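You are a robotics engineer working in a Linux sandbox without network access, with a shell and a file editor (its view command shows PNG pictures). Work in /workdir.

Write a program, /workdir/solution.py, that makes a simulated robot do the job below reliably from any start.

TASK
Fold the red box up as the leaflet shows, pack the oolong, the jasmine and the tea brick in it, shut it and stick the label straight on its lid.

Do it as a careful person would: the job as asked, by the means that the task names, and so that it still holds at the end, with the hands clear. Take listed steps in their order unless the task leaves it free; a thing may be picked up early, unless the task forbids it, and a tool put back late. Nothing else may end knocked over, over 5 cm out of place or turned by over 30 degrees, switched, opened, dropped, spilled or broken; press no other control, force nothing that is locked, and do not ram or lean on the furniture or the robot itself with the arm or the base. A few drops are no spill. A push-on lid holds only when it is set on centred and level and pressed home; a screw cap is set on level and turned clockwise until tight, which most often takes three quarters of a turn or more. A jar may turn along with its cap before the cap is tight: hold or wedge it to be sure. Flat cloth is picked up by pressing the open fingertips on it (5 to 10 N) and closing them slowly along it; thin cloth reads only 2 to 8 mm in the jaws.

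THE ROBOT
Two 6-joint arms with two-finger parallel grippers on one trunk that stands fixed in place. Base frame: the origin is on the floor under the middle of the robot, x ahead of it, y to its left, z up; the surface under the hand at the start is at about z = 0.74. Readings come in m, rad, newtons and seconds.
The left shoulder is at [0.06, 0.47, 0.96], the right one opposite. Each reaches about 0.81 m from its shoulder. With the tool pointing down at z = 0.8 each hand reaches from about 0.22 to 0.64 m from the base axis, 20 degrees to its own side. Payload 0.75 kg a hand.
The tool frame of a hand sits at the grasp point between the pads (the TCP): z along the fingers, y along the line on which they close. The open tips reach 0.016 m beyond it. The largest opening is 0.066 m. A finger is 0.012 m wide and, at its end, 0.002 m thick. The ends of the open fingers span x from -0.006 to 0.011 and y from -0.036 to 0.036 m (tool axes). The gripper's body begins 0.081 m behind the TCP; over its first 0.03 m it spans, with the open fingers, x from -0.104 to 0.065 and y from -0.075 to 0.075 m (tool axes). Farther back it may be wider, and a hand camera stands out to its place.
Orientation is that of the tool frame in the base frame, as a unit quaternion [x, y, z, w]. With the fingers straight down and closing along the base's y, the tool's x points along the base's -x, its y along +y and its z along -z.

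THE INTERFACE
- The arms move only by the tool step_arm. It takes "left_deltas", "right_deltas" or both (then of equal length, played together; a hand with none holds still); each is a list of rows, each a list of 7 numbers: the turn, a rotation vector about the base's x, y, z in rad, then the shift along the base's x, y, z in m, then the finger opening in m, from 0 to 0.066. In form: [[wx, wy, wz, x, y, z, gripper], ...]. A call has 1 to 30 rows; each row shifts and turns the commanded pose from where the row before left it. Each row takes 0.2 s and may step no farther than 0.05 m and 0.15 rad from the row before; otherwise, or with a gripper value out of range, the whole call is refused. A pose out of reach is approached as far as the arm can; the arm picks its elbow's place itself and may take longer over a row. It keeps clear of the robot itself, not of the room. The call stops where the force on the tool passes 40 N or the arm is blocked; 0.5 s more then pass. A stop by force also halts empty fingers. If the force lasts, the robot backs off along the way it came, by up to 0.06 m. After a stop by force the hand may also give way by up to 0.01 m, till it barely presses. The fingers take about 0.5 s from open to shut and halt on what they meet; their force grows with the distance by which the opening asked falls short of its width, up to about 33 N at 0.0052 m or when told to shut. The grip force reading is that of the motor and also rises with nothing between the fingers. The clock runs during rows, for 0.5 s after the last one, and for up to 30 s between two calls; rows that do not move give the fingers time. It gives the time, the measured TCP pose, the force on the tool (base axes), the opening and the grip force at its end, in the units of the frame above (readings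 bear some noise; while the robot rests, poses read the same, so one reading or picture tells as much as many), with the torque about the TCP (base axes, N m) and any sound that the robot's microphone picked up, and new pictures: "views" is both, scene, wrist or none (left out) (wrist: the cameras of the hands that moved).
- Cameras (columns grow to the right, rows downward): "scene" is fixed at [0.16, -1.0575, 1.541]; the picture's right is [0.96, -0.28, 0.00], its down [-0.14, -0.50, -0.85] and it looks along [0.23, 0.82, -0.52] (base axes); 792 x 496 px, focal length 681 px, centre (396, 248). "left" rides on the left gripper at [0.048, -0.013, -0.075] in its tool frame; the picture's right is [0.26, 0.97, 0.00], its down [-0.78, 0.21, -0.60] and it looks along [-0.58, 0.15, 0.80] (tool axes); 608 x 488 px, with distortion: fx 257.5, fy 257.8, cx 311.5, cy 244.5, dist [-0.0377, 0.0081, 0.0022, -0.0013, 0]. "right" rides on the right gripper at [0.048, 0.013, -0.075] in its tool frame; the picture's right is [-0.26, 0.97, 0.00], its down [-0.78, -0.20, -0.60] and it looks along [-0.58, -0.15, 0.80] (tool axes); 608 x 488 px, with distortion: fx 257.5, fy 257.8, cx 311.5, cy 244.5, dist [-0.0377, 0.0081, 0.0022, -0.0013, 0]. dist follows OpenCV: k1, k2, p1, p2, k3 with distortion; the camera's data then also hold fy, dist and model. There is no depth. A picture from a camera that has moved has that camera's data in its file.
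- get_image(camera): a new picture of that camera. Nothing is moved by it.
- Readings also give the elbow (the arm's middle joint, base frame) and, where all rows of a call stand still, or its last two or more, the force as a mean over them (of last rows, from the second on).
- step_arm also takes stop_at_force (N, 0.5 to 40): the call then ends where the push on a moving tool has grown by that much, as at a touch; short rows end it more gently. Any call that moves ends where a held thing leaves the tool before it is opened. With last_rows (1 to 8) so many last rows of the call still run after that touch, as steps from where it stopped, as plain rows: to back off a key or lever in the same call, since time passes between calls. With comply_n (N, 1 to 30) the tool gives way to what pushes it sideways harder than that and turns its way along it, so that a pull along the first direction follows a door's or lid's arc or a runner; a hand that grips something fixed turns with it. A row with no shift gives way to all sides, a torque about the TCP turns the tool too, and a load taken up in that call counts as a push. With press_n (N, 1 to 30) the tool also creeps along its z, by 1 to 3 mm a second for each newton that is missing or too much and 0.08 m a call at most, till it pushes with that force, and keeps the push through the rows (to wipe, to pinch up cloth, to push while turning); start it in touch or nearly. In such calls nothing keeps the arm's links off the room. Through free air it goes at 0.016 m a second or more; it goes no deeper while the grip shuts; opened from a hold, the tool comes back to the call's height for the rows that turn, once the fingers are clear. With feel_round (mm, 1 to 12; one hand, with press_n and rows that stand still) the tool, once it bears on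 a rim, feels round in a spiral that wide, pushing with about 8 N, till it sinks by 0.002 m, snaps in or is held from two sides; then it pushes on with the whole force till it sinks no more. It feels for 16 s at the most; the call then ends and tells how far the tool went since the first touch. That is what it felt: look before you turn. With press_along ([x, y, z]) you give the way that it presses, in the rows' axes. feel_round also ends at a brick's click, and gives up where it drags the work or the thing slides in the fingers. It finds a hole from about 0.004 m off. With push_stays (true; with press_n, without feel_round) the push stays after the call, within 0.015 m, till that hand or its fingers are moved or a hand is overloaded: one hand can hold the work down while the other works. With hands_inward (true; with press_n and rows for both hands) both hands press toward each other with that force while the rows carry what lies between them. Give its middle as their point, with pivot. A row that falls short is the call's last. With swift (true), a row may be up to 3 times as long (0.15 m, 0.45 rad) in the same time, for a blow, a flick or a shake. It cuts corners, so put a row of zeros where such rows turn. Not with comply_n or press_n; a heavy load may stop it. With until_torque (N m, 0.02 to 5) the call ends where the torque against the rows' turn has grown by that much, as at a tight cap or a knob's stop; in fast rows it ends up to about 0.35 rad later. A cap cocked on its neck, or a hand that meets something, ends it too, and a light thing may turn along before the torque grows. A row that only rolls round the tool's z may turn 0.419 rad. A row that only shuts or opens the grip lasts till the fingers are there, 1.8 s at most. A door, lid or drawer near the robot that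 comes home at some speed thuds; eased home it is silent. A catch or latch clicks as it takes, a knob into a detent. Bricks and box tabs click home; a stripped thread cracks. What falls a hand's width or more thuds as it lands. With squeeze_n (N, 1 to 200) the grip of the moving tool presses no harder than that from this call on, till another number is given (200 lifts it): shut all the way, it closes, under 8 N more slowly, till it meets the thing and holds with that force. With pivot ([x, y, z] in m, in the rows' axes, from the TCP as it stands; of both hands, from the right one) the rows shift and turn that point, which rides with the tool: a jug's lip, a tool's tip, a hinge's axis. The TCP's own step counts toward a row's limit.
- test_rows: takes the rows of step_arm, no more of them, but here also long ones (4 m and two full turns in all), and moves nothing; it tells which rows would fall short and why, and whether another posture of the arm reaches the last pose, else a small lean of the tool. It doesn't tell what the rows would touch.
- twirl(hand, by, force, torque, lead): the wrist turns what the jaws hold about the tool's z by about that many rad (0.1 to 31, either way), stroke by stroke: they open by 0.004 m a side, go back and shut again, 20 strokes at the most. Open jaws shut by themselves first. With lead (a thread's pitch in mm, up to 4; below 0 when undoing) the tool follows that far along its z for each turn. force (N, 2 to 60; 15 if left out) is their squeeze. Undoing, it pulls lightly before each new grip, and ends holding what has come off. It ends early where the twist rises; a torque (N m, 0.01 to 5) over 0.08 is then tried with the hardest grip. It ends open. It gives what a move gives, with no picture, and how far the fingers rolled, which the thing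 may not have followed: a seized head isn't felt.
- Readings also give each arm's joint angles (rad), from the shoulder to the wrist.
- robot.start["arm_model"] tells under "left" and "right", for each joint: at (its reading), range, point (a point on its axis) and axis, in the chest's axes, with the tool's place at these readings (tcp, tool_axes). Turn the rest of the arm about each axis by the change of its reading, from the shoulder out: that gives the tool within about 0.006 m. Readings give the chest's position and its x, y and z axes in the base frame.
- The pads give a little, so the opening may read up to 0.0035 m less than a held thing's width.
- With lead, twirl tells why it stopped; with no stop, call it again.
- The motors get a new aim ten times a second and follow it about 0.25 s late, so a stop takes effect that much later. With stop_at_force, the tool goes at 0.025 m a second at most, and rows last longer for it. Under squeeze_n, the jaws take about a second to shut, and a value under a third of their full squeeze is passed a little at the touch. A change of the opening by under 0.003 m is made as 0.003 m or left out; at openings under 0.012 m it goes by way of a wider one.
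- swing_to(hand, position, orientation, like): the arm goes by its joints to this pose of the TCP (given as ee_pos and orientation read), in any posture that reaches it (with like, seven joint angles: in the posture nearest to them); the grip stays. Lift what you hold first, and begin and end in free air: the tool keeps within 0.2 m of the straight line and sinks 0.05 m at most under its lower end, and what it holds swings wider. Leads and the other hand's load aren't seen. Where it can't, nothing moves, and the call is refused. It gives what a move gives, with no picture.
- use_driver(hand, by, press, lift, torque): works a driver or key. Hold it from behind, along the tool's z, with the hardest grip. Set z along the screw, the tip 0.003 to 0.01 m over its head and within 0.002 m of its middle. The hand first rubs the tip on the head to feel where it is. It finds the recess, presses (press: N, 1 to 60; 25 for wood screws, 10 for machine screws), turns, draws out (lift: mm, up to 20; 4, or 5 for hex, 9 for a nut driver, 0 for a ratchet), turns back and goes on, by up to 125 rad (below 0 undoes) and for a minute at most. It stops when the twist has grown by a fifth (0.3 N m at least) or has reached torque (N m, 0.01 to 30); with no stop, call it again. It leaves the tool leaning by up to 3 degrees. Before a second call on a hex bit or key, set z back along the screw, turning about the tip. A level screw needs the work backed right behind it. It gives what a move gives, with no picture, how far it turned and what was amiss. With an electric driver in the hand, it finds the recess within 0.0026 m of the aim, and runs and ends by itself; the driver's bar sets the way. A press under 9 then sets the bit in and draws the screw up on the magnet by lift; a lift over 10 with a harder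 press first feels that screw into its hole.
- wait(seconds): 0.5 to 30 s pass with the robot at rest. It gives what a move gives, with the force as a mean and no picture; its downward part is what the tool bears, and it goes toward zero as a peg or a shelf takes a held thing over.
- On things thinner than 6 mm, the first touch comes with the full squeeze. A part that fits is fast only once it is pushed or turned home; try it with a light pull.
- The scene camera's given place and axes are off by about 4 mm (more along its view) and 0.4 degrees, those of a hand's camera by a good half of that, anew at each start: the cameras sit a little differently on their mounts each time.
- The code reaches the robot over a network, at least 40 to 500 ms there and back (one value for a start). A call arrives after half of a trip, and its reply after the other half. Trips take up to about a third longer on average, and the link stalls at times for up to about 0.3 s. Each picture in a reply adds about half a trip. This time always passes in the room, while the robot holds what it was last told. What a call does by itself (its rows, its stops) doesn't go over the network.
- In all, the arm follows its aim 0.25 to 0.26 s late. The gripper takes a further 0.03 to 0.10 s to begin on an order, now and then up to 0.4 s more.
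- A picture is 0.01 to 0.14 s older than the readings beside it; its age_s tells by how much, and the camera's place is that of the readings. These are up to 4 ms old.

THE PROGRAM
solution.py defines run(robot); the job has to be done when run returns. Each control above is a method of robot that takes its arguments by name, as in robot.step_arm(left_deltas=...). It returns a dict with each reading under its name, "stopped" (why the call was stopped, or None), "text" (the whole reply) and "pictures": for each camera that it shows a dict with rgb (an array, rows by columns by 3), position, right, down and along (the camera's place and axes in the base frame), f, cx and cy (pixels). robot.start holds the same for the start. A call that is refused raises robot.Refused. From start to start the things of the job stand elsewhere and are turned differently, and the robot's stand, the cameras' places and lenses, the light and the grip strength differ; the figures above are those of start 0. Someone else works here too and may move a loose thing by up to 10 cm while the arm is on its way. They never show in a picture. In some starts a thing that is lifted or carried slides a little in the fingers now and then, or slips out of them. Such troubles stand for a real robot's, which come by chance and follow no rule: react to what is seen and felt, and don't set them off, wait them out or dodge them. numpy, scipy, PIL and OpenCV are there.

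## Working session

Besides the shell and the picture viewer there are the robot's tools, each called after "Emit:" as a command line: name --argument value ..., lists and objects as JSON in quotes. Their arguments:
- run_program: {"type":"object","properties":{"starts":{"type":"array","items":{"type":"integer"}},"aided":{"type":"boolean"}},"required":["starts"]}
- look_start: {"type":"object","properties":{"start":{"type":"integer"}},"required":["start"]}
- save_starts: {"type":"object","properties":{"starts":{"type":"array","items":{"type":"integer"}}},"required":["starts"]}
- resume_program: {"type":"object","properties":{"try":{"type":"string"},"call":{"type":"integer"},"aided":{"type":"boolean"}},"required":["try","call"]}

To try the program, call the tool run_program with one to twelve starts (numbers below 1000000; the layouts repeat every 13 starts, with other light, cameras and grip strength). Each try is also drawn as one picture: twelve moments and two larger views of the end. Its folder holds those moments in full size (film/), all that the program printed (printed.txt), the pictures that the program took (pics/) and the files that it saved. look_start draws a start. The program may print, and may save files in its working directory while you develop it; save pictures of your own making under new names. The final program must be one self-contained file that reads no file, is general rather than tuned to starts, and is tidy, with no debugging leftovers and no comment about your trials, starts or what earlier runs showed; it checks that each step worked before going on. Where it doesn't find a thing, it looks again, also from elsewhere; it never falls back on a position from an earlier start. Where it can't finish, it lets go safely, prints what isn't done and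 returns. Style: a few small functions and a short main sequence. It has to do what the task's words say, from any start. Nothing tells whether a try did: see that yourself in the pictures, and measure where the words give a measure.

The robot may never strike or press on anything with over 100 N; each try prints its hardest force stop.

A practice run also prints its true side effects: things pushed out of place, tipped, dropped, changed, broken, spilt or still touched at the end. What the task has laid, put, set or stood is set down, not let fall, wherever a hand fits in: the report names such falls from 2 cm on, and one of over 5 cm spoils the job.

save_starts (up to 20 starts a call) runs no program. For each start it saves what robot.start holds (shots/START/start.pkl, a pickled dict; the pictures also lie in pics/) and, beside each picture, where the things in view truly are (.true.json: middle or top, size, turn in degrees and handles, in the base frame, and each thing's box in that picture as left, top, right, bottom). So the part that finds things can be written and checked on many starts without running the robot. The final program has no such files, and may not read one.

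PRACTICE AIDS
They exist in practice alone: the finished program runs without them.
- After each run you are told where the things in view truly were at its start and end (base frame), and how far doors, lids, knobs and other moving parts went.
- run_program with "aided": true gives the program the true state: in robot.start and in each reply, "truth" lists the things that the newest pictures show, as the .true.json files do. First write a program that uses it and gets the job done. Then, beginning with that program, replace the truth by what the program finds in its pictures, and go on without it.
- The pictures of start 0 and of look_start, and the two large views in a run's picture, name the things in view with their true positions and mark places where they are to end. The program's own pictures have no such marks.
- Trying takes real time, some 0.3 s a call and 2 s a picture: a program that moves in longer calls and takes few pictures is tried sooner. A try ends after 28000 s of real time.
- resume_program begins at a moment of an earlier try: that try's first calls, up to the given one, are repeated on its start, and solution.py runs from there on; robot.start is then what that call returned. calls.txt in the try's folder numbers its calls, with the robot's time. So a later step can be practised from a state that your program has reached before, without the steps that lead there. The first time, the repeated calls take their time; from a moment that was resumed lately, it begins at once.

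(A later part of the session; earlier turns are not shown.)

```bash
cd /workdir; cat job.py
```

```text
# ---------------------------------------------------------------- folding
def own(a,name): return name+a.name[0].upper()
def mark(g,tag,*arms): pass
def attempt(g,action):
    """Do something; if it goes wrong, let go with both hands."""
    try: action()
    except Failed:
        for a in g.arms: back_off(g,a)
def insist(g,what,action,done,tries=3):
    """Try an action until done says that it has worked."""
    for _ in range(tries):
        attempt(g,action)
        if done(): return
    raise Failed(what)
def pinch(g,a,pose):
    g.move({a:pose},free=False,hold=2,squeeze_n=200)
    if not .001<a.width<.006: raise Failed('the card is not between the fingers')
def lever_up(g,arms,name,edge,skew,span=56,angle=42):
    """Pin the card with one finger and roll the panel up by its edge with the other."""
    heel=np.array(edge)-(span,0); roll={a:-3.5 for a in arms}; wide=span+4; tight=(span-8)/1000
    def pose(turn,width,**k): return {a:crease_pose(a,heel,(1,0,0),(0,-1,0),skew,roll[a]+turn,width,**k) for a in arms}
    def path(way,**k): g.move({a:[w[a] for w in way] for a in arms},free=False,**k)
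    if misplaced(g,.02,7): place_blank(g)
    for a in arms: travel(g,a,pose(0,wide,lift=60)[a],[pose(k,wide)[a] for k in (0,angle)])
    see(g,*arms)
    g.move(pose(0,wide,lift=22),step=.015); see(g,*arms)
    g.move(pose(0,wide,lift=8),step=.004)
    for a in arms: g.settle(a)
    g.move(pose(0,wide,lift=1,push=11),free=False)
    for _ in range(9):
        outer=[a for a in arms if a.torque@np.cross(UP,a.dir(1,0,0))<.25]
        if not outer: break
        for a in outer: roll[a]+=.6
        g.move(pose(0,wide,lift=1,push=11),free=False)
    path([pose(k,span,lift=1,push=11,grip=tight) for k in (0,0,0,0,0,.5,1,2,4)],squeeze_n=6)
    path([pose(angle,span-3,lift=1,push=11,grip=tight)],turn=.06,squeeze_n=7,hold=3); g.dwell(6); mark(g,'levered',*arms)
    path([pose(angle*.6,span-2,lift=1,push=8,grip=tight)],turn=.1)
    path([pose(angle*.6,wide,lift=k) for k in (2,6,30)],step=.012,squeeze_n=200)
    g.move(pose(0,wide,lift=60),step=.02,turn=.14)
    g.ang.update({own(a,name):15 for a in arms})
CREASES={'inner':((201,-25),14),'fear':((138.5,-68),12),'bear':((138.5,72),22)}
def crease(g,arms,name):
    """Bend a flat panel so that it stands off the table far enough for a finger."""
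    def flat(): return [a for a in arms if g.ang.get(own(a,name),0)<(12 if name=='inner' else 16)]
    def done(): stand_back(g,**{own(a,name):10 for a in arms}); return not flat()
    if flat(): insist(g,'a flap does not come up off the table',lambda:lever_up(g,flat(),name,*CREASES[name]),done,4)
def crease_flaps(g):
    crease(g,g.arms,'inner'); crease(g,[g.left],'fear'); crease(g,[g.left],'bear')
def hold(g,a,u,v,lean):
    travel(g,a,hold_pose(a,u,v,lean,90),[hold_pose(a,u,v,lean)]); see(g,a)
    g.move({a:hold_pose(a,u,v,lean,8)},step=.015); g.move({a:hold_pose(a,u,v,lean,0,11)},free=False)
def let_go(g,a):
    p,R=a.tip(a.aim); g.move({a:[(p+UP*.002,R),(p+UP*.09,R)]},free=False,step=.02); rest(g,a)
def wall_names(a,v): return ('back',own(a,'bear')) if v>0 else ('front',own(a,'fear'))
def lift_wall(g,v):
    """Take a long wall by its ear and bend it part of the way up."""
    a,b=g.arms; name,ear=wall_names(a,v); crease(g,[a],ear[:-1])
    if misplaced(g,.025,8) or v<0 and front_slant(a)<1: place_blank(g)
    top=64 if v>0 else min(53,52+front_slant(a))
    hold(g,b,-5,10*v,(-25,20,0))
    def beside(out,up): return shifted(low_pose(a,v,0,.044),a.dir(1,0,0)*out+UP*up)
    travel(g,a,beside(.035,.04),[low_pose(a,v,w,0) for w in (0,30,top)]); see(g,a,**{ear:4})
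    g.move({a:beside(.028,.012)},step=.012); see(g,a,**{ear:4})
    g.move({a:beside(.026,.005)},step=.008); g.settle(a); g.move({a:beside(.002,.005)},free=False,step=.005); pinch(g,a,low_pose(a,v,0,0))
    g.move({a:[low_pose(a,v,w,0) for w in np.linspace(0,top,5)]},free=False,turn=.08); g.dwell(6); mark(g,'lifted',b)
    g.move({a:low_pose(a,v,top*.62,0)},free=False,turn=.08)
    g.move({a:low_pose(a,v,top*.62,.04)},free=False,hold=1); g.move({a:low_pose(a,v,top*.62,.04,55)},step=.015)
    g.ang[name]=top*.5; g.ang[ear]=24; let_go(g,b)
def turn_wall(g,v):
    """Take the half raised wall by its ear and bend it far over, so that it springs back to upright."""
    a,b=g.arms; name,ear=wall_names(a,v); first=np.clip(g.ang[name]+22,50,90); way=[w for w,_ in OVER if w>first+8]
    if misplaced(g,.04,15): place_blank(g)
    hold(g,b,*((-5,10,(-25,20,0)) if v>0 else (0,-5,(-40,19,128))))
    travel(g,a,high_pose(a,v,first+6,.056,55),[high_pose(a,v,w,0) for w in way]); see(g,a,**{name:4,ear:4})
    g.move({a:high_pose(a,v,first,.056,20)},step=.012); see(g,a,**{name:4,ear:4})
    g.move({a:high_pose(a,v,first,.056)},step=.008); pinch(g,a,high_pose(a,v,first+6,0))
    g.ang[name]=first+6; let_go(g,b)
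    g.move({a:[high_pose(a,v,w,0,push=4) for w in way]},free=False,turn=.09); g.dwell(25); mark(g,'over',b)
    g.move({a:[high_pose(a,v,w,0) for w,_ in OVER[:1:-1]]},free=False,turn=.12)
    g.move({a:high_pose(a,v,90,.05)},free=False,hold=1); g.move({a:high_pose(a,v,90,.05,60)},step=.015)
    g.ang[name]=80; g.ang[ear]=0
def raise_walls(g):
    for action,v,least in ((lift_wall,-1,16),(lift_wall,1,16),(turn_wall,1,68),(turn_wall,-1,68)):
        name,ear=wall_names(g.left,v)
        def done():
            wall=stand_back(g,**{name:10,ear:6})[0]
            if wall<8 and g.ang[ear]<21: g.ang[ear]=0
            return wall>least
        if g.ang.get(name,0)<=least: insist(g,f'the {name} wall does not come up',lambda:action(g,v),done)
    g.goal=work_place(g,.062,-1.645)
def sweep(g,a,poses,limit=6):
    """Push along the poses with as much force as it takes to keep up with them."""
    force=0
    for p,R,grip,n in poses:
        for _ in range(3):
            g.move({a:(p,R,grip,n*force)},free=False,step=.012)
            J=levers(a.side,a.q)@n; lag=-a.error()@n
            force=float(np.clip(force+lag/(J@(J/STIFF)),0,limit))
            if lag<.005: break
def push_round(g,a,poses,name,slack,end=146,**free):
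    """Push a flap far round with closed fingertips. If they get within slack of the end, it keeps a good half of that."""
    def path(*shares): return poses(*np.multiply(shares,end))
    arc=(-.27,0,.17,.34,.51,.65,.79,.9,1,1)
    travel(g,a,backed(path(arc[0])[0],.055),path(*arc))
    if name!='tuck': see(g,a,**free)
    g.move({a:path(arc[0])[0][:3]},step=.009); sweep(g,a,path(*arc[1:])); g.dwell(8); mark(g,name,a)
    g.ang[name]=end*(.56 if np.linalg.norm(a.error())<slack else .3)
    way=[p[:3] for p in path(.89,.75,.62,.48,.38)]
    g.move({a:way+[backed(way[-1],.06)]},free=False,step=.012)
def loose(g,*walls): return {} if g.locked else dict.fromkeys(walls,5)
def hold_rim(g,a):
    """Take the front wall between the pads, set it upright and by it draw the box to the work place."""
    travel(g,a,rim_pose(a,g.ang['front'],.04,55),[rim_pose(a,90,0)]); see(g,a,**loose(g,'front')); wall=g.ang['front']
    g.move({a:rim_pose(a,wall,.04)},step=.012); g.settle(a); pinch(g,a,rim_pose(a,wall,0))
    g.x[36:]=g.goal; g.ang['front']=90; g.loosen(.004,.03)
    g.move({a:rim_pose(a,90,0,2)},free=False,step=.01,turn=.05); g.settle(a); g.move({a:rim_pose(a,90,0,0,5)},free=False); mark(g,'rim')
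def release_rim(g,a):
    g.move({a:[rim_pose(a,90,0),rim_pose(a,86,.036),rim_pose(a,86,.036)]},free=False); g.move({a:rim_pose(a,86,.036,55)},step=.015)
def slide_open(g): hold_rim(g,g.left); release_rim(g,g.left)
def slide_packed(g):
    """Take the box between the closed fingertips of both hands and slide it to the work place."""
    def both(*poses): return {a:[clamp_pose(a,*k) for k in poses] for a in g.arms}
    if clear_away(g,np.vstack([box[:2]+turned(grid((-.27,-.08),(.27,.08),.02),box[2]) for box in between(g.x[36:],g.goal)])): stand_back(g)
    for a in g.arms: travel(g,a,clamp_pose(a,125,45),[clamp_pose(a,97)])
    see(g,*g.arms); g.move(both((108,),(97,),(97,25,3.5)),free=False,step=.008); way={a:[] for a in g.arms}
    for box in between(g.x[36:].copy(),g.goal):
        g.x[36:]=box
        for a in g.arms: way[a].append(clamp_pose(a,97,25,3.5))
    g.move(way,free=False,hold=1); mark(g,'clamped',g.left)
    g.move(both((97,),(108,),(125,45)),free=False,step=.008)
def centre_box(g):
    """Bring the box back to the middle of both hands' reach if it has strayed."""
    slack,slide_box=((.02,6),slide_packed) if g.filled else ((.012,4),slide_open)
    def done(): stand_back(g,**loose(g,'front','back')); return not misplaced(g,*slack)
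    if misplaced(g,*slack): insist(g,'the box does not slide back',lambda:slide_box(g),done)
def fold_ear_pair(g,a):
    b=g.other(a); hold_rim(g,b)
    for v in (1,-1):
        wall,ear=wall_names(a,v)
        if g.ang.get(ear,0)<68: push_round(g,a,lambda *angles:ear_poses(a,v,angles,EAR_LEAN[v]),ear,.022,**{ear:5,wall:3})
    release_rim(g,b)
def fold_ears(g):
    for a in g.arms:
        free={own(a,'bear'):12,own(a,'fear'):12,'back':6,'front':6}
        insist(g,'an ear does not fold in',lambda:fold_ear_pair(g,a),lambda:min(stand_back(g,**free)[:2])>=68)
def hold_lid(g,a):
    """Take the lid by its edge, set it upright and press the box on the table."""
    travel(g,a,lid_pose(a,g.ang['back'],.05,75),[lid_pose(a,90,0)]); see(g,a,**loose(g,'back')); wall=g.ang['back']+g.ang.get('lid',0)*.4
    g.move({a:lid_pose(a,wall,.05)},step=.015); g.settle(a); pinch(g,a,lid_pose(a,wall,0))
    g.move({a:[lid_pose(a,wall,0,push=2),lid_pose(a,90,0,push=4)]},free=False,step=.008); g.ang.update(back=90,lid=0); g.loosen(.003,.02)
def release_lid(g,a):
    g.move({a:[lid_pose(a,90,0),lid_pose(a,90,.05),lid_pose(a,90,.05)]},free=False); g.move({a:lid_pose(a,90,.05,80)},step=.015)
def side_names(a): return [own(a,n) for n in ('outer','top','inner')]
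def raise_side(g,a):
    """Catch the creased inner wall and by it bend the outer wall up."""
    names=side_names(a); catch=[side_pose(a,u,z,6,w,1) for u,z,w in CATCH]; up=[side_grip(a,*k) for k in RAISE]
    travel(g,a,raised(catch[0],.05),catch+up); see(g,a,**{names[2]:4})
    g.move({a:raised(catch[0],.006)},step=.012); g.settle(a)
    g.move({a:catch},step=.005,free=False); pinch(g,a,up[0])
    g.move({a:up[1:]},free=False,step=.01); g.dwell(6); mark(g,'raised',a)
    back=side_grip(a,58,3,24,r=24); g.move({a:[side_grip(a,72,4,18,r=23),back]},free=False,step=.012)
    g.move({a:opened(back,.05)},free=False,hold=1); g.move({a:raised(opened(back,.05),.045)})
    g.ang.update(zip(names,(50,3,25)))
def fork_side(g,a):
    """Push the side wall upright with one finger and roll its top over with the other."""
    see(g,a,**dict(zip(side_names(a),(4,4,6)))); way=[fork_pose(a,u,z,width=width) for u,z,width in FORK]
    travel(g,a,raised(backed(way[0],.008),.02),way); g.move({a:way[0]}); g.settle(a)
    g.move({a:way[1:]},free=False,step=.008)
    g.move({a:[fork_pose(a,94,28,push=(-1,0,-2)),fork_pose(a,94,23,push=(-1,0,-3))]},free=False,step=.004); mark(g,'fork',a)
    g.ang.update(zip(side_names(a),(90,25,85)))
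def latch_side(g,a):
    """The other hand eases the inner wall upright; then the ridge is pressed down, which sinks the tab into its slot."""
    b=g.other(a); presses=[fork_pose(a,94,20,push=(-1,0,-down)) for down in (3,6,9,12,15)]
    eased=fork_pose(a,94,g.local(a.tip()[0])[2]-13,push=(-1,0,0)); away=[fork_pose(a,96,34),fork_pose(a,102,38),fork_pose(a,150,55)]
    way=[poke_pose(b,*k) for k in POKE]; travel(g,b,raised(way[0],.03),way); see(g,b)
    way=[poke_pose(b,*k) for k in POKE]; unloaded=b.width; u=POKE[-1][0]; g.clicked=False
    g.move({b:way[:3]},free=False,step=.007)
    if b.error()[2]>.012: raise Failed('something is in the way inside the box')
    g.move({a:eased},free=False,step=.003); g.move({b:way[3:]},free=False,step=.005); mark(g,'bent',b)
    if b.error()[2]>.012: raise Failed('the box has tipped')
    for reach in (82,85,88,91):
        while u<reach and b.width>unloaded-.0018:
            u+=3; g.move({b:poke_pose(b,u,17+(u-66)/5,2)},free=False,step=.002); mark(g,'poke',b)
        for press in presses:
            home=g.clicked; g.move({a:press},free=False,step=.003,hold=1); mark(g,'down',b)
            if home: break
        if g.clicked or reach>90: break
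        g.move({a:eased},free=False,step=.003); mark(g,'eased',b)
    g.move({b:poke_pose(b,58,21)},free=False,step=.006); mark(g,'back',b)
    if g.clicked: g.move({a:presses[-1]},free=False,step=.003,hold=2); mark(g,'home',b)
    g.move({a:[presses[0],*away]},free=False,step=.01); g.move({b:poke_pose(b,45,100)},free=False,step=.015)
    g.ang.update(zip(side_names(a),(75,70,75)))
LATCHED=(89.5,93,86)
def side_latched(g,a):
    """Look down on a side wall and see which fits it best: latched, rolled but loose, or only raised."""
    names=side_names(a); free=dict(zip(names,(8,14,14))); stand_back(g,**free,**loose(g,'front','back'))
    travel(g,a,a.pose((105,-60,130),*att(-90,2,0),OPEN)); views=[g.look(b) for b in g.arms]; rest(g,a)
    def score(angles): g.ang.update(zip(names,angles)); return g.search(views,g.x[36:],free,.008)[0]
    g.ang.update(zip(names,max((LATCHED,(52,48,55),(48,3,25)),key=score))); fit(g,views,**free)
    return g.ang[names[0]]>80
def fold_side(g,a):
    b=g.other(a); centre_box(g); hold_lid(g,b)
    if g.ang.get(own(a,'outer'),0)<30: raise_side(g,a)
    fork_side(g,a); release_lid(g,b); latch_side(g,a)
def fold_sides(g):
    for a in g.arms[::-1]:
        if a.name in g.locked: continue
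        insist(g,f'the {a.name} wall does not latch',lambda:fold_side(g,a),lambda:side_latched(g,a),4)
        g.ang.update(zip(side_names(a),LATCHED),front=90,back=90); g.locked.append(a.name)
    centre_box(g)
# ---------------------------------------------------------------- shutting
def hold_tuck(g,a):
    """Take the folded tuck flap between the pads and by it press the box on the table."""
    travel(g,a,tuck_grip(a,.05,55),[tuck_grip(a,0)]); see(g,a); g.move({a:tuck_grip(a,.05)},step=.012); g.settle(a)
    g.ang['tuck']=45; pinch(g,a,tuck_grip(a,0)); g.ang['tuck']=66
    g.move({a:tuck_grip(a,0,push=4)},free=False)
def release_tuck(g,a):
    g.move({a:[tuck_grip(a,0),tuck_grip(a,.05),tuck_grip(a,.05)]},free=False); g.move({a:tuck_grip(a,.05,60)})
def push_tuck(g):
    """Only so far that it keeps the spring with which it later holds the lid shut."""
    L,R=g.arms; hold_lid(g,R)
    push_round(g,L,lambda *angles:flap_poses(L,'tuck',(25,236),angles,TUCK_LEAN),'tuck',.035,120); release_lid(g,R)
def push_wing(g,a):
    b=g.other(a); hold_tuck(g,b)
    push_round(g,a,lambda *angles:flap_poses(a,'wingR',(117,166),angles,WING_LEAN),own(a,'wing'),.013); rest(g,a); release_tuck(g,b)
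def check_wings(g):
    """Stand back and see whether a wing that was pushed still stands out."""
    rest(g,*g.arms); views=[g.look(a) for a in g.arms]; fit(g,views)
    for name in ('wingL','wingR'):
        flat,now=(g.search(views,g.x[36:],{},.002,{name:angle})[0] for angle in (0,g.ang.get(name,0)))
        if flat>now+.01: g.ang[name]=0
def fold_flaps(g):
    """The tuck flap first, since the lid is then held by it for the wings."""
    pushes={'tuck':lambda:push_tuck(g),'wingL':lambda:push_wing(g,g.left),'wingR':lambda:push_wing(g,g.right)}
    for _ in range(9):
        centre_box(g); unfolded=[name for name in pushes if g.ang.get(name,0)<60]
        if not unfolded: return
        attempt(g,pushes[unfolded[0]]); check_wings(g)
    raise Failed('a flap of the lid does not fold in')
def crease_lid(g):
    """Pinch both wings flat, so that they stay in, and by them fold the lid most of the way down and back."""
    fold_flaps(g); lid=g.ang.get('lid',0)
    def both(*k,**kw): return {a:corner_pose(a,*k,**kw) for a in g.arms}
    def pinched(lid,push=0.): return {a:(p[0],p[1],0.,p[3]) for a,p in both(lid,11.5,26,push=push).items()}
    for a in g.arms: travel(g,a,corner_pose(a,lid,45,away=50),[corner_pose(a,k,10,22) for k in (0,35,70)])
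    g.move(both(lid,45),step=.012)
    for a in g.arms: g.settle(a)
    g.move(both(lid,19,29),free=False,step=.005)
    g.move(pinched(lid),free=False,hold=6,squeeze_n=8.5); mark(g,'pinched')
    missed={own(a,'wing'):40 for a in g.arms if a.width<.003}; g.ang.update(missed)
    if missed: raise Failed('a wing is not between the fingers')
    g.move(pinched(lid,2.5),free=False); g.move(pinched(25,2.5),free=False,step=.008)
    g.move({a:[pinched(k)[a] for k in (48,72)] for a in g.arms},free=False,step=.008); mark(g,'72',g.left)
    g.move({a:[pinched(k)[a] for k in (50,31)] for a in g.arms},free=False,step=.008)
    g.move({a:[corner_pose(a,31,22,28),corner_pose(a,30,44,38),corner_pose(a,28,48,38,away=60)] for a in g.arms},free=False,step=.01,squeeze_n=200)
    g.ang.update(lid=30,wingL=94,wingR=94)
def tuck_in(g):
    """With the other hand behind the box, bend the tuck flap in, lead it behind the front wall and press the lid down."""
    L,R=g.arms; centre_box(g); lid=g.ang['lid']; ajar=lid>65
    def go(*way,**k): g.move({L:[edge_pose(L,*w) for w in way]},free=False,step=.005,**k)
    first=(lid,20,62) if ajar else (lid,40,50)
    travel(g,R,raised(stop_pose(R,12),.04),[stop_pose(R)]); g.move({R:[stop_pose(R,10),stop_pose(R)]},step=.01); g.settle(R)
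    travel(g,L,edge_pose(L,*first,45),[edge_pose(L,*k) for k in ((63,119,31),(75,106,55),(90,20,62))[2*ajar:]])
    g.move({L:edge_pose(L,*first)},step=.012); g.settle(L)
    if not ajar:
        go((lid+3,120,30),hold=1); go((max(lid+4,56),120,30),(63,119,31)); mark(g,'entry',R)
        go((69,114,44),(75,106,55)); mark(g,'in',R); go((76,70,60),(77,40,62))
    go((90,20,62)); go((91,20,62,0,12),hold=2); g.dwell(25 if ajar else 10); mark(g,'pressed',R); go((90,20,62))
    g.move({L:edge_pose(L,90,20,62,away=60),R:[stop_pose(R,10),raised(stop_pose(R,12),.05)]},free=False,step=.008)
    g.ang.update(lid=80,tuck=90,wingL=90,wingR=90)
def lid_shut(g):
    """Look at the lid from low down at the side, where a gap shows best."""
    a=g.left; stand_back(g,lid=20); travel(g,a,a.pose((175,-10,55),*att(0,35,0),OPEN)); views=[g.look(a)]; rest(g,a)
    _,_,ang=max((g.search(views,g.x[36:],{'lid':10},.004,{'lid':lid}) for lid in (50,70,90)),key=lambda found:found[0])
    g.ang['lid']=90 if ang['lid']>84 else ang['lid']; mark(g,f'lid {ang["lid"]:.0f}',a)
    return g.ang['lid']==90
def press_lid(g): insist(g,'the lid does not stay shut',lambda:tuck_in(g),lambda:lid_shut(g))
def shut_lid(g):
    if g.ang.get('lid',0)<=18: insist(g,'the lid does not bend',lambda:crease_lid(g),lambda:stand_back(g,lid=12)[0]>18)
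    press_lid(g)
# ---------------------------------------------------------------- labelling
LABEL_PLACE=np.array([22.,0.,0.])
def label_error(g,view,z,pitch):
    """How far the label lies from its place on the lid, in mm and degrees; None if it is not there."""
    g.loosen(.003,.02); g.track(view); plan=plan_grid(LABEL_PLACE[:2],(65,50),1); R,t=g.box()
    points=np.dstack([plan,z-plan[...,1]*np.tan(np.radians(pitch))])@R.T/1000+t
    white=cv2.morphologyEx((sample(view.shades['pale'],view.project(points))>.6).astype(np.uint8),cv2.MORPH_OPEN,np.ones((2,2)))
    outline=max(cv2.findContours(white,cv2.RETR_EXTERNAL,cv2.CHAIN_APPROX_NONE)[0],key=cv2.contourArea,default=None)
    if outline is None or cv2.contourArea(cv2.convexHull(outline))<1900: return None
    corners=cv2.boxPoints(cv2.minAreaRect(outline))[:,::-1]; du,dv=max(np.diff(corners,axis=0),key=np.linalg.norm)
    return np.r_[corners.mean(0)-(65.5,50.5),np.degrees(wrap(2*np.arctan2(dv,du))/2)]
def take_label(g,a):
    """Pinch the label's free edge, peel it off the feeder and bring it over the lid."""
    travel(g,a,finger_pose(a,g.things['label'][:2]+unit(homeward(a,g.things['label']))[:2]*.03,.22))
    if look_again(g,'label',[g.look(a)],.04) is None: seek(g,a,'label')
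    place=g.things['label']; lid=np.r_[g.at(*LABEL_PLACE)[:2],g.x[38]]
    def poses(pitch): return [label_pose(place,.076,pitch,.03,.04),label_pose(place,.076,pitch,.03),label_pose(place,.08,pitch,0,.012),label_pose(place,.095,pitch,0,.05),label_pose(lid,.11,32,0)]
    way=poses(max((16,24,32),key=lambda pitch:min(merit(a,poses(pitch),np.zeros((0,3)),.03),14)-pitch/10))
    travel(g,a,way[0],way[1:]); g.move({a:way[1]},step=.008); g.settle(a)
    g.move({a:opened(way[1],0)},free=False,hold=3,squeeze_n=200); mark(g,'label shut',a)
    g.move({a:way[2]},free=False,step=.003); g.move({a:way[3]},free=False,step=.008)
    del g.fixed['label']; g.move({a:way[4]},step=.03)
def aim_label(g,a):
    """Hold the label square over its place, as the other hand's camera sees it; returns the hand's aim."""
    b=g.other(a); aim=LABEL_PLACE.copy(); travel(g,b,press_pose(b,10,10,130,grip=OPEN))
    for _ in range(4):
        place=np.r_[g.at(*aim[:2])[:2],g.x[38]+np.radians(aim[2])]
        g.move({a:label_pose(place,.087,32,0)},step=.01); g.settle(a); mark(g,'label over',b)
        error=label_error(g,g.look(b),g.local(a.tip()[0])[2]-13,33)
        if error is None or np.abs(error).max()<1.5: break
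        aim-=error
    return None if error is None else place
def lay_label(g,a,place):
    """Lay the label down and let go of it while the other hand pins it."""
    b=g.other(a); g.labelled=True; g.move({a:label_pose(place,.064,32,0)},step=.003,free=False); mark(g,'label laid',b)
    g.move({b:press_pose(b,-18,12,64)},step=.012); g.move({b:press_pose(b,-18,12,54,6)},step=.004,free=False)
    g.move({a:label_pose(place,.067,32,.008)},free=False,hold=3)
    out=shifted(label_pose(place,.066,32,.008),a.dir(0,-1,0)*.014)
    g.move({a:out},step=.002,free=False); g.move({a:raised(out,.06)},step=.008,free=False); rest(g,a); mark(g,'label free',a)
    g.move({b:press_pose(b,-18,12,55)},free=False); g.move({b:press_pose(b,-18,12,64)},free=False)
def dab_label(g,a):
    """Press the label on, from its middle outward."""
    for du,v in ((0,0),(0,-17),(28,-17),(28,0),(28,16),(0,16),(-28,16),(-28,0),(-28,-17)):
        u=-LABEL_PLACE[0]-du
        g.move({a:[press_pose(a,u,v,64),press_pose(a,u,v,55)]},free=False,step=.008)
        g.move({a:press_pose(a,u,v,54,6)},free=False,hold=1); g.move({a:[press_pose(a,u,v,55),press_pose(a,u,v,64)]},free=False)
    g.move({a:press_pose(a,10,10,130,grip=OPEN)},free=False)
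def bring_label(g,a):
    for _ in range(3):
        take_label(g,a); place=aim_label(g,a)
        if place is not None: return place
        rest(g,*g.arms)
    raise Failed('the label does not come off the feeder')
def stick_label(g):
    b,a=g.arms
    if not g.labelled: centre_box(g); lay_label(g,a,bring_label(g,a))
    else: travel(g,b,press_pose(b,10,10,130),[press_pose(b,-18,12,64)])
    dab_label(g,b); error=label_error(g,g.look(b),51.5,0)
    if not lid_shut(g): press_lid(g)
    if error is None or np.abs(error).max()>9: raise Failed('the label is not straight in its place')
STEPS=(('finding the things',survey),('placing the blank',place_blank),('creasing the flaps',crease_flaps),('raising the long walls',raise_walls),
       ('folding the ears in',fold_ears),('rolling the side walls in',fold_sides),('packing the tea',pack_tea),('folding the flaps of the lid',fold_flaps),
       ('shutting the lid',shut_lid),('sticking the label on',stick_label))
def persist(g,step):
    """Do a step; if it fails, let go, look at the box afresh and take it up once more."""
    try: step(g)
    except Failed:
        for a in g.arms: back_off(g,a)
        if g.goal is not None: stand_back(g)
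        step(g)
def run(robot):
    g=Rig(robot)
    for k,(what,step) in enumerate(STEPS):
        try: persist(g,step)
        except Failed as reason:
            for a in g.arms: back_off(g,a)
            print(f'Stopped while {what}: {reason}. Not done: '+', '.join(name for name,_ in STEPS[k:]))
            return
    print('The box is folded, packed, shut and labelled.')
```

```bash
cd /workdir; cat dev.py; cat mk.sh sm.sh lg.sh; ls runs/104_start86 runs/104_start86/pics; cat runs/104_start86/printed.txt; cat runs/104_start86/calls.txt
```

```text
# ================================================================ development hooks
import traceback,sys
NAMES={'front wall':'front','back wall':'back','lid':'lid','tuck flap':'tuck'}
for _w,_k in (('left','L'),('right','R')):
    NAMES.update({f'{_w} front ear':'fear'+_k,f'{_w} back ear':'bear'+_k,f'{_w} outer wall':'outer'+_k,f'{_w} wall top':'top'+_k,f'{_w} inner wall':'inner'+_k,f'{_w} lid wing':'wing'+_k})
def true_angles(T): return {NAMES[t['name'][8:]]:t['now'] for t in T or [] if 'now' in t}
def true_box(T):
    b=[t for t in T or [] if t['name']=='red box']
    return np.array([*b[0]['centre'][:2],np.radians(b[0]['yaw'])]) if b else None
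def overlay(g,view):
    im=view.rgb[...,::-1].copy(); Rb,tb=g.box(); view.p,view.R=g.camera(view,g.x); Q=(model_points(g.ang)[0]@Rb.T+tb-view.p)@view.R
    for p,z in zip(view.pix(Q),Q[:,2]):
        if z>0.01 and np.abs(p).max()<5000: cv2.circle(im,tuple(np.round(p).astype(int).tolist()),0,(255,255,0),-1)
    return im
class Counter:
    def __init__(s,robot): s._r=robot; s.n=0; s.start=robot.start; s.Refused=robot.Refused; s.seen={}; s.last=None
    def truth(s,age=3): return [t for n,t in s.seen.values() if n>s.n-age]
    def __getattr__(s,k):
        f=getattr(s._r,k)
        def call(**a):
            s.n+=1; r=f(**a); s.last=r
            if k=='get_image': s.seen.update({t['name']:(s.n,t) for t in r.get('truth') or []})
            if r.get('stopped'): log('STOPPED',r['stopped'][:110])
            for l in r['text'].split('\n'):
                if 'heard' in l: log('SOUND',l)
                if 'out of reach' in l: log('SHORT',l[:330],*[ints(np.degrees(r[n+'_joint angles'])) for n in ('left','right')])
            return r
        return call
G=[None]; LOUD=[0]
def log(*a):
    print(G[0].robot.n if G[0] else '',*a,file=open('log.txt','a'))
    if any(k in str(a[0]) for k in ('GAVE','DONE')): print(G[0].robot.n,' '.join(map(str,a))[:70])
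def ints(x): return '('+' '.join(f'{v:.0f}' for v in x)+')'
def boxerr(g,T):
    t=true_box(T)
    if t is None: return ''
    e=g.x[36:]-t; tilt=[x['tilt'] for x in T if x['name']=='red box'][0]
    return 'box'+ints([*t[:2]*1000,np.degrees(t[2])])+' err'+ints([*e[:2]*1000,np.degrees(wrap(e[2]))])+(f' tilt{tilt}' if tilt>1 else '')
def hands(g): return ' '.join(f'{a.name[0]}{ints(g.local(a.tip()[0]))}e{ints(a.error()@g.box()[0]*1000)}w{a.width*1000:.1f}' for a in g.arms if a.tip()[0][2]<0.89)
def mark(g,tag,*arms):
    for a in arms: cv2.imwrite(f'm{g.robot.n:04d}{a.name[0]}_{tag.replace(" ","")}.jpg',g.look(a).rgb[...,::-1])
    T=g.robot.truth(len(arms)); A=true_angles(T); lab=[t for t in T if t['name']=='label' and tag.startswith('label')]
    log(' *',tag,*[f'{k}={x:.0f}' for k,x in sorted(A.items()) if abs(x)>2 and abs(x-90)>2.5 or k=='lid' and x>80],boxerr(g,T),hands(g),*[ints([*g.local(np.array(t['centre'])),t['yaw'],t['tilt']]) for t in lab])
def hook(name,after=None,before=None,where=None):
    where=globals() if where is None else where; old=where[name]
    def new(*a,**k):
        if before: before(*a,**k)
        try: r=old(*a,**k)
        except Failed as e:
            if not getattr(e,'told',0): log('FAILED in',name,':',e,hands(G[0])); e.told=1
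            raise
        if after: after(r,*a,**k)
        return r
    where[name]=new
def _fit(score,g,views,**free):
    T=g.robot.truth(len(views)); A=true_angles(T)
    log(f'  fit {score:.2f}',*[f'{k}={g.ang.get(k,0):.0f}/{A.get(k,np.nan):.0f}' for k in free],boxerr(g,T),*[f'!{k}={g.ang.get(k,0):.0f}/{x:.0f}' for k,x in A.items() if k not in free and abs(x-g.ang.get(k,0))>(0 if k=='tuck' and x>9 else 11)])
    cv2.imwrite(f'o{g.robot.n:04d}.jpg',np.hstack([overlay(g,v) for v in views]))
def _see(r,g,*arms,**free):
    T=g.robot.truth(len(arms)); A=true_angles(T); t=true_box(T)
    bad=t is not None and (np.abs((g.x[36:38]-t[:2])-getattr(g,'off',0)).max()>.004 or abs(wrap(g.x[38]-t[2]))>.04)
    if bad or r<.7 or any(abs(g.ang.get(k,0)-A[k])>7 for k in free if k in A): log(f'  see {r:.2f}',*[a.name[0] for a in arms],*[f'{k}={g.ang.get(k,0):.0f}/{A.get(k,np.nan):.0f}' for k in free],boxerr(g,T))
def _off(score,g,views,**free):
    t=true_box(g.robot.truth(len(views)))
    if t is not None: g.off=g.x[36:38]-t[:2]
def _again(r,g,name,views,reach):
    t=g.robot.seen.get(name); x=g.things[name]
    log('  look',name,r if r is None else round(r*1000),ints([*x[:2]*1000,np.degrees(x[2])]),t and ints([*(x[:2]-t[1]['centre'][:2])*1000,t[1]['centre'][2]*1000,t[1]['yaw'],t[1]['tilt']]))
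hook('fit',_off); hook('fit',_fit); hook('see',_see); hook('look_again',_again)
_swing=Arm.swing
def _sw(a,q):
    r=_swing(a,q)
    if not r: log('FAILED swing refused',a.name,hands(a.rig))
    return r
Arm.swing=_sw
hook('survey',lambda r,g:log('goal',ints([*g.goal[:2]*1000]),'edge',round(g.edge,3),*[n[0]+ints([*x[:2]*1000,np.degrees(x[2])]) for n,x in g.things.items()]))
_sr=Rig.search
def _search(s,views,box,free,reach,given={}):
    r=_sr(s,views,box,free,reach,given)
    if given: log('   search',given,f'{r[0]:.3f}',ints(r[2].values()))
    if 'lid' in given: cv2.imwrite(f'l{s.robot.n:04d}.jpg',overlay(s,views[0]))
    return r
Rig.search=_search
_ip=in_place
def in_place(g,*arms):
    m=g.match([g.look(a) for a in arms],g.x[36:],g.ang)
    if m<.75: log('  in place',round(m,2),boxerr(g,g.robot.truth(len(arms))))
    return m>.45
hook('label_error',lambda r,g,v,z,p:log('  label error',None if r is None else r,round(z)))
hook('choose_grasp',lambda r,g,name,to,*k:log(' grasp',name,ints(to[:2]*1000),round(r[0]),ints([*np.degrees(r[1][:2]),r[1][2]])))
hook('slide_blank',before=lambda g,a,b:log(' slide',*[ints([*s[:2]*1000,np.degrees(s[2])]) for s in (a,b)]))
for _n in 'lever_up lift_wall turn_wall fold_ear_pair centre_box raise_side fork_side latch_side push_tuck push_wing slide_packed crease_lid tuck_in take_label fetch seek back_off'.split():
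    hook(_n,before=lambda g,*a,_n=_n:log(' >',_n,*[getattr(x,'name',x) for x in a if isinstance(x,(Arm,int,str))]))
for _n in 'pinch travel fold_side carry see insist survey place_blank pack_tea stick_label crease_lid'.split(): hook(_n)
_move=Rig.move
def _loud(s,paths,*a,**k):
    try: _move(s,paths,*a,**k)
    except Failed as e:
        if not getattr(e,'told',0): log('FAILED in move from',sys._getframe(2).f_code.co_name,':',str(e)[:90],hands(s)); e.told=1
        raise
    if LOUD[0]>1: log(s.robot.last['text'][:400].replace('\n','|'))
    if LOUD[0]: log('    ',*[f"{a.name[0]} F{ints(a.force@s.box()[0])} g{s.robot.last[a.name+'_finger_force']}" for a in paths],hands(s))
Rig.move=_loud
def ckpt(g,name,step=0):
    d=dict(n=g.robot.n,step=step,rig={k:v for k,v in g.__dict__.items() if k not in('robot','reply','left','right','arms')},arms=[{k:v for k,v in a.__dict__.items() if k!='rig'} for a in g.arms])
    d['rig']['fixed']={k:v.astype(np.float16 if k=='leaflet' else np.float32) for k,v in g.fixed.items()}
    import zlib; open(f'ck_{name}.pkl','wb').write(zlib.compress(pickle.dumps(d)))
def begin(robot):
    g=G[0]=Rig.__new__(Rig); robot=Counter(robot)
    if not RESUME: g.__init__(robot); return g,0
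    import zlib,base64; d=pickle.loads(zlib.decompress(base64.b64decode(RESUME))); g.clicked=g.labelled=False; g.locked=[]; g.filled=d['step']>6; g.__dict__.update(d['rig']); g.robot=robot; g.reply=robot.start; robot.n=d['n']
    g.locked=['left','right']*(d['step']>5); g.fixed={k:v.astype(float) for k,v in g.fixed.items()}; g.left,g.right=g.arms=tuple(Arm.__new__(Arm) for _ in range(2))
    for a,s in zip(g.arms,d['arms']): a.__dict__.update(s); a.rig=g
    return g,d['step']
def steps(g,first,last=99):
    try:
        for k,(what,step) in enumerate(STEPS):
            if first<=k<last: log('STEP',k,what); ckpt(g,k,k); persist(g,globals()[step.__name__])
        ckpt(g,'end',last); log('DONE')
    except Exception as e:
        log('GAVE UP',repr(e)[:200],[f'{f.name}:{f.lineno}' for f in traceback.extract_tb(e.__traceback__) if f.name not in('new','steps','<lambda>')][-4:])
    for a in (*g.arms,None): cv2.imwrite(f'z{a.name[0] if a else "s"}.jpg',overlay(g,g.look(a)))
    T=g.robot.truth(3); log('END',*[f'{k}={x:.0f}' for k,x in sorted(true_angles(T).items())],boxerr(g,T))
    t=true_box(T)
    if t is not None: log('END',*[x['name'][:5]+ints([*turned(x['centre'][:2]-t[:2],-t[2])*1000,x['centre'][2]*1000-740,(x['yaw']-np.degrees(t[2])+180)%360-180,x['tilt']]) for _,x in g.robot.seen.values() if x['name'] in SIZE])
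LAST=99
def run(robot): steps(*begin(robot),LAST)
SNAP=[0]
def snap(g,tag):
    v=g.look(); cv2.imwrite(f's{g.robot.n:04d}_{tag}.jpg',v.rgb[60:400,180:620,::-1]); T=g.robot.truth(1); A=true_angles(T)
    log(' #',tag,*[f'{k}={x:.0f}' for k,x in sorted(A.items()) if abs(x)>2 and k[:3] in('out','top','inn','fro','bac','lid')],boxerr(g,T),hands(g))
_move2=Rig.move
def _snapping(s,*a,**k):
    _move2(s,*a,**k)
    if SNAP[0]: snap(s,sys._getframe(1).f_code.co_name)
Rig.move=_snapping
def trial(f):
    def run(robot):
        g,k=begin(robot)
        try: f(g,*g.arms)
        except Exception as e: log('GAVE UP',repr(e)[:150],[f'{f.name}:{f.lineno}' for f in traceback.extract_tb(e.__traceback__) if f.name not in('new','<lambda>','_loud','_snapping')][-3:])
        steps(g,99)
    return run
DUMP=[0]
def _dump(kind):
    def f(g,*arms,**free):
        if DUMP[0]: g._dump=dict(kind=kind,x=g.x.copy(),P=g.P.copy(),ang=dict(g.ang),free=free); g._views=[]
    return f
_look=Rig.look
def _keep(s,arm=None,pic=None):
    if getattr(s,'_dump',None) is not None and pic is None:
        pic=s.robot.get_image(camera=arm.name if arm else 'scene')['pictures'][arm.name if arm else 'scene']
        s._views.append(dict(name=arm and arm.name,q=arm and arm.q.copy(),width=arm and arm.width,pic={**pic,'rgb':cv2.imencode('.jpg',np.asarray(pic['rgb']),[1,97])[1]}))
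    return _look(s,arm,pic)
Rig.look=_keep
def _save(r,g,*a,**k):
    d=g.__dict__.pop('_dump',None)
    if d: T=g.robot.truth(len(g._views)); pickle.dump({**d,'views':g._views,'box':true_box(T),'true':true_angles(T),'other':[(b.q.copy(),b.width) for b in g.arms]},open(f'd{g.robot.n:04d}.pkl','wb'))
    g.__dict__.pop('_views',None)
hook('see',_save,_dump('see')); hook('locate',_save,_dump('locate'))
# mk.sh [extra.py|-] [checkpoint.pkl]
cat core.py vis.py room.py find.py geo.py scan.py shift.py carry.py job.py dev.py > solution.py
python3 -c "
import sys,pickle,zlib,base64
f=sys.argv[1] if len(sys.argv)>1 else None
print('RESUME='+(repr(base64.b64encode(open(f,'rb').read())) if f else 'None'))
if f: print('resume at call',pickle.loads(zlib.decompress(open(f,'rb').read()))['n'],file=sys.stderr)" $2 >> solution.py
[ -f "$1" ] && cat $1 >> solution.py
python3 -c "import ast;ast.parse(open('solution.py').read())"
# sm.sh run : short summary of each start
for d in runs/$1_*; do echo "== ${d#runs/}"; grep -h 'FAILED\|GAVE\|SHORT\|thud\|crack' $d/log.txt | sed 's/stopped in row//; s/the force on the tool passed its limit//; s/(the reading[^ ]*//; s/FAILED in //; s/move from //; s/hand out of reach, approached as far as the arm can: row [0-9]* (row [0-9]*: the arm would//; s/the card is not between the fingers//' | grep -v 'left the tool' | awk '{k=$2 $3 $4} k!=p{print} {p=k}' | head -${3:-7} | cut -c1-${2:-150}
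python3 - $d <<'P'
import sys,re
L=open(sys.argv[1]+'/log.txt').read(); E=[l for l in L.split('\n') if ' END ' in l]
if ' DONE' in L: print('  DONE',*re.findall(r'(?:lid|tuck|wing.)=-?\d+',E[0]),E[-1].split('END')[1][:150])
P
done
# lg.sh run [from-pattern]
sed -n "/${2:-.}/,\$p" runs/$1*/log.txt | grep -v '> raise_side\|raised' | sed 's/ back=[0-9]*//; s/ front=[0-9]*//; s/ [bf]ear[LR]=[0-9]*//g; s/ lid=[-0-9]\b//; s/ tuck=[-0-9]\b//; s/\/nan//g' | cut -c1-${3:-170}
runs/104_start86:
calls.txt
ck_0.pkl
film
film.png
log.txt
pics
printed.txt
solution.py

runs/104_start86/pics:
000_left.json
000_left.png
000_right.json
000_right.png
000_scene.json
000_scene.png
001_left.json
001_left.png
002_right.json
002_right.png
004_left.json
004_left.png
005_right.json
005_right.png
008_left.json
008_left.png
009_right.json
009_right.png
011_left.json
011_left.png
012_right.json
012_right.png
013_scene.json
013_scene.png
016_left.json
016_left.png
017_right.json
017_right.png
019_left.json
019_left.png
020_right.json
020_right.png
023_left.json
023_left.png
024_right.json
024_right.png
027_left.json
027_left.png
028_right.json
028_right.png
031_left.json
031_left.png
032_right.json
032_right.png
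035_left.json
035_left.png
036_right.json
036_right.png
038_left.json
038_left.png
039_right.json
039_right.png
042_left.json
042_left.png
043_right.json
043_right.png
1 0.1 s get_image
2 0.6 s get_image
3 3.3 s step_arm
4 3.6 s get_image
5 4.0 s get_image
6 7.7 s step_arm
7 8.0 s get_image
8 8.4 s get_image
9 10.9 s step_arm
10 11.2 s get_image
11 11.6 s get_image
12 12.0 s get_image
13 18.1 s step_arm
14 18.3 s get_image
15 18.8 s get_image
16 22.6 s step_arm
17 22.8 s get_image
18 23.3 s get_image
19 27.5 s step_arm
20 27.7 s get_image
21 28.2 s get_image
22 33.8 s step_arm
23 34.0 s get_image
24 34.5 s get_image
25 38.9 s step_arm
26 39.2 s get_image
27 39.6 s get_image
28 45.7 s step_arm
29 46.0 s get_image
30 46.4 s get_image
31 49.1 s step_arm
32 49.4 s get_image
33 49.8 s get_image
34 54.9 s step_arm
35 55.2 s get_image
36 55.6 s get_image
```

```bash
cd /workdir; sed -n 26,75p scan.py; cat runs/104_start86/printed.txt; ls -la --time-style=full-iso runs/104_start86 runs/104_start86/pics | tail -20; nproc; free -m
```

```text
        views+=tour(g,stations); score,box=spot_blank(refresh(g,views))
        if score>.4: break
    else: raise Failed('no flat red box is in sight')
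    g.x[36:]=box; g.P[36:,36:]=np.diag([.012,.012,.06])**2
    for v in views[::-1]: g.track(v)
    x,y=np.clip(centred(g.x[36:])[:2],(.37,-.04),(.45,.06))
    for dx,dy,*rest in CLOSE_LOOKS:
        g.move({a:gaze_pose(a,x+dx,a.side*y+dy,*rest) for a in g.arms},step=.04,joint=True)
        pair=[g.look(a) for a in g.arms]; views+=pair
        if g.match(pair,g.x[36:],{})<.6: fit(g,pair)
        else:
            for v in pair: g.track(v)
    return refresh(g,views)
def apart(g,name,plan):
    """Where in a plan the thing may be: clear of the others."""
    allowed=np.ones(plan.shape[:2],bool)
    for other,points in g.fixed.items():
        if other!=name and (other,name)!=('feeder','label'):
            allowed&=KDTree(points[:,:2]).query(plan,distance_upper_bound=.02)[0]>.012+.006*(other=='leaflet')
    return allowed
def find_thing(g,views,name):
    score,place=spot(views,name,TOP,apart(g,name,TOP))
    if score<(.55 if name=='label' else .33): return False
    place=spot_closely(views,name,place)[1]
    if name=='label':
        wood=mosaic(views,'wood',place[:2]+turned(grid((-.03,-.09),(.03,.09),.06),place[2]).reshape(3,-1,2))[0]
        place[2]+=np.pi*(wood[:,0].mean()<wood[:,-1].mean())
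    note(g,name,place)
    return True
def survey(g):
    views=find_blank(g); g.edge,g.free,foot=map_table(views)
    if len(foot): g.fixed['leaflet']=np.vstack([np.c_[foot[::3]+(back,0),np.full(len(foot[::3]),TABLE+z)] for back,z in [(z*.3,z) for z in np.arange(0,.3,.02)]+[(b,0) for b in np.arange(.1,.3,.02)]])
    for stations in ((),FURTHER):
        if stations: views+=tour(g,stations)
        missing=[name for name in ('label','oolong','tea brick','jasmine') if name not in g.things and not find_thing(g,views,name)]
        if not missing: break
    else: raise Failed('not found: '+', '.join(missing))
    g.goal=work_place(g,.08,-1.7); rest(g,*g.arms)
def rest(g,*arms):
    for a in arms:
        R=rz(g.goal[2]); back,camera=(R@(d*(-a.side,1,1)) for d in att(-20,4,5))
        travel(g,a,(np.r_[g.goal[:2],TABLE]+R@(-a.side*.185,-.045,.185),frame(-back,camera),OPEN))
def fit(g,views,**free):
    """Fit the box and the given folds to the views, searching farther afield if it is not where it was."""
    score,box,ang=g.search(views,g.x[36:],free,.016)
    if score<.5 or np.linalg.norm((box-g.x[36:])*(1,1,.1))>.025:
        around=sorted(g.x[36:]+grid((-.11,-.11,-.4),(.11,.11,.4),.03)[::9],key=lambda b:-g.match(views,b,g.ang))
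        found=max((g.search(views,b,free,.016) for b in around[:3]),key=lambda r:r[0])
        if found[0]>score+.05: score,box,ang=found
    if score<.3: raise Failed('the box is not to be seen')
-rw-r--r-- 1 agent agent    278 1970-01-01 00:00:00.000000000 +0000 027_left.json
-rw-r--r-- 1 agent agent 373940 1970-01-01 00:00:00.000000000 +0000 027_left.png
-rw-r--r-- 1 agent agent    278 1970-01-01 00:00:00.000000000 +0000 028_right.json
-rw-r--r-- 1 agent agent 419263 1970-01-01 00:00:00.000000000 +0000 028_right.png
-rw-r--r-- 1 agent agent    281 1970-01-01 00:00:00.000000000 +0000 031_left.json
-rw-r--r-- 1 agent agent 375477 1970-01-01 00:00:00.000000000 +0000 031_left.png
-rw-r--r-- 1 agent agent    282 1970-01-01 00:00:00.000000000 +0000 032_right.json
-rw-r--r-- 1 agent agent 435569 1970-01-01 00:00:00.000000000 +0000 032_right.png
-rw-r--r-- 1 agent agent    277 1970-01-01 00:00:00.000000000 +0000 035_left.json
-rw-r--r-- 1 agent agent 376500 1970-01-01 00:00:00.000000000 +0000 035_left.png
-rw-r--r-- 1 agent agent    277 1970-01-01 00:00:00.000000000 +0000 036_right.json
-rw-r--r-- 1 agent agent 427593 1970-01-01 00:00:00.000000000 +0000 036_right.png
-rw-r--r-- 1 agent agent    278 1970-01-01 00:00:00.000000000 +0000 038_left.json
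-rw-r--r-- 1 agent agent 385477 1970-01-01 00:00:00.000000000 +0000 038_left.png
-rw-r--r-- 1 agent agent    277 1970-01-01 00:00:00.000000000 +0000 039_right.json
-rw-r--r-- 1 agent agent 417196 1970-01-01 00:00:00.000000000 +0000 039_right.png
-rw-r--r-- 1 agent agent    278 1970-01-01 00:00:00.000000000 +0000 042_left.json
-rw-r--r-- 1 agent agent 388029 1970-01-01 00:00:00.000000000 +0000 042_left.png
-rw-r--r-- 1 agent agent    278 1970-01-01 00:00:00.000000000 +0000 043_right.json
-rw-r--r-- 1 agent agent 393854 1970-01-01 00:00:00.000000000 +0000 043_right.png
2
               total        used        free      shared  buff/cache   available
Mem:            3984         376        3364          13         495        3608
Swap:              0           0           0
```

View /workdir/runs/104_start86/pics/000_scene.png

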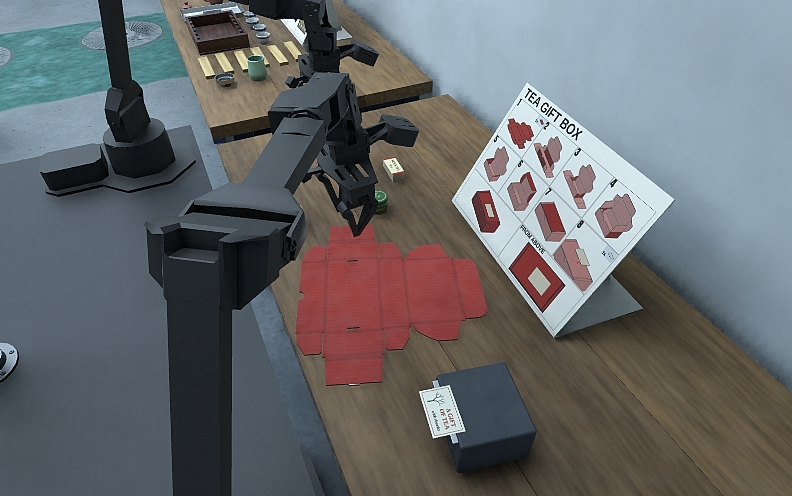

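```bash
cd /workdir; sh lg.sh 104_start81 'STEP 6' 200 | head -70
```

```text
508 STEP 6 packing the tea
508  > centre_box
511   fit 0.98 box(356 26 -91) err(-2 2 -0)
511  grasp oolong (339 -14) 9 (260 -181 20)
514   look oolong 1 (321 461 0) (0 3 758 71 0)
526   look oolong 4 (335 -16 -180) (-5 2 761 -11 0)
526  > centre_box
529   fit 0.98 box(354 24 -90) err(-4 1 0)
529  grasp jasmine (370 22) 0 (240 -180 25)
529  grasp jasmine (450 440) 25 (0 0 0)
532   look jasmine 1 (451 442 0) (2 2 758 47 0)
543   look jasmine 1 (449 440 0) (2 2 758 47 0)
543  > centre_box
547   fit 0.97 box(354 24 -90) err(-4 1 0)
547  grasp jasmine (370 22) 0 (240 -180 25)
547  grasp jasmine (450 440) 25 (0 0 0)
550   look jasmine 0 (449 440 0) (2 2 758 47 0)
559   look jasmine 0 (450 440 0) (2 2 758 46 0)
559  > centre_box
563   fit 0.97 box(354 24 -90) err(-4 1 0)
563  grasp jasmine (370 22) 0 (240 -180 25)
563  grasp jasmine (450 440) 25 (0 0 0)
566   look jasmine 0 (450 440 0) (2 2 758 46 0)
577   look jasmine 1 (451 439 0) (1 2 758 46 0)
577  > centre_box
581   fit 0.98 box(354 24 -90) err(-4 1 0)
581  grasp jasmine (370 22) 0 (240 -180 25)
581  grasp jasmine (450 440) 25 (0 0 0)
584   look jasmine 0 (451 439 0) (1 2 758 46 0)
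595   look jasmine 1 (449 440 0) (2 2 758 46 0)
595  > centre_box
599   fit 0.97 box(354 24 -90) err(-4 1 0)
599  grasp jasmine (370 22) 0 (240 -180 25)
599  grasp jasmine (450 440) 25 (0 0 0)
602   look jasmine 0 (449 440 0) (2 2 758 46 0)
613   look jasmine 1 (450 439 0) (2 2 758 45 0)
613  > centre_box
617   fit 0.97 box(354 24 -90) err(-4 1 0)
617  grasp jasmine (370 22) 0 (240 -180 25)
617  grasp jasmine (450 440) 25 (0 0 0)
620   look jasmine 0 (450 439 0) (2 2 758 45 0)
629   look jasmine 0 (450 440 0) (2 2 758 45 0)
629  > centre_box
633   fit 0.97 box(354 24 -90) err(-4 1 0)
633  grasp jasmine (370 22) 0 (240 -180 25)
633  grasp jasmine (450 440) 25 (0 0 0)
636   look jasmine 1 (449 440 0) (1 2 758 45 0)
646   look jasmine 2 (449 438 0) (2 2 758 45 0)
646  > centre_box
650   fit 0.97 box(354 24 -90) err(-4 1 0)
650  grasp jasmine (370 22) 0 (240 -180 25)
650  grasp jasmine (450 440) 25 (0 0 0)
653   look jasmine 0 (449 438 0) (2 2 758 45 0)
662   look jasmine 0 (450 440 0) (2 2 758 44 0)
662  > centre_box
666   fit 0.97 box(354 24 -90) err(-4 1 0)
666  grasp jasmine (370 22) 0 (240 -180 25)
666  grasp jasmine (450 440) 25 (0 0 0)
669   look jasmine 1 (449 440 0) (1 2 758 44 0)
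680   look jasmine 2 (452 439 0) (2 3 758 44 0)
680 FAILED in pack_tea : the jasmine does not go into the box l(-413 101 96)e(1 0 0)w66.0
680  > back_off left
682  > back_off right
688   fit 0.82 box(354 24 -90) err(-2 -0 0)
688  > centre_box
691   fit 0.97 box(354 24 -90) err(-4 1 0)
691  grasp jasmine (370 22) -1 (240 -180 25)
691  grasp jasmine (450 440) 25 (0 0 0)
694   look jasmine 1 (452 438 0) (2 2 758 44 0)
707   look jasmine 1 (450 439 0) (2 3 758 44 0)
```

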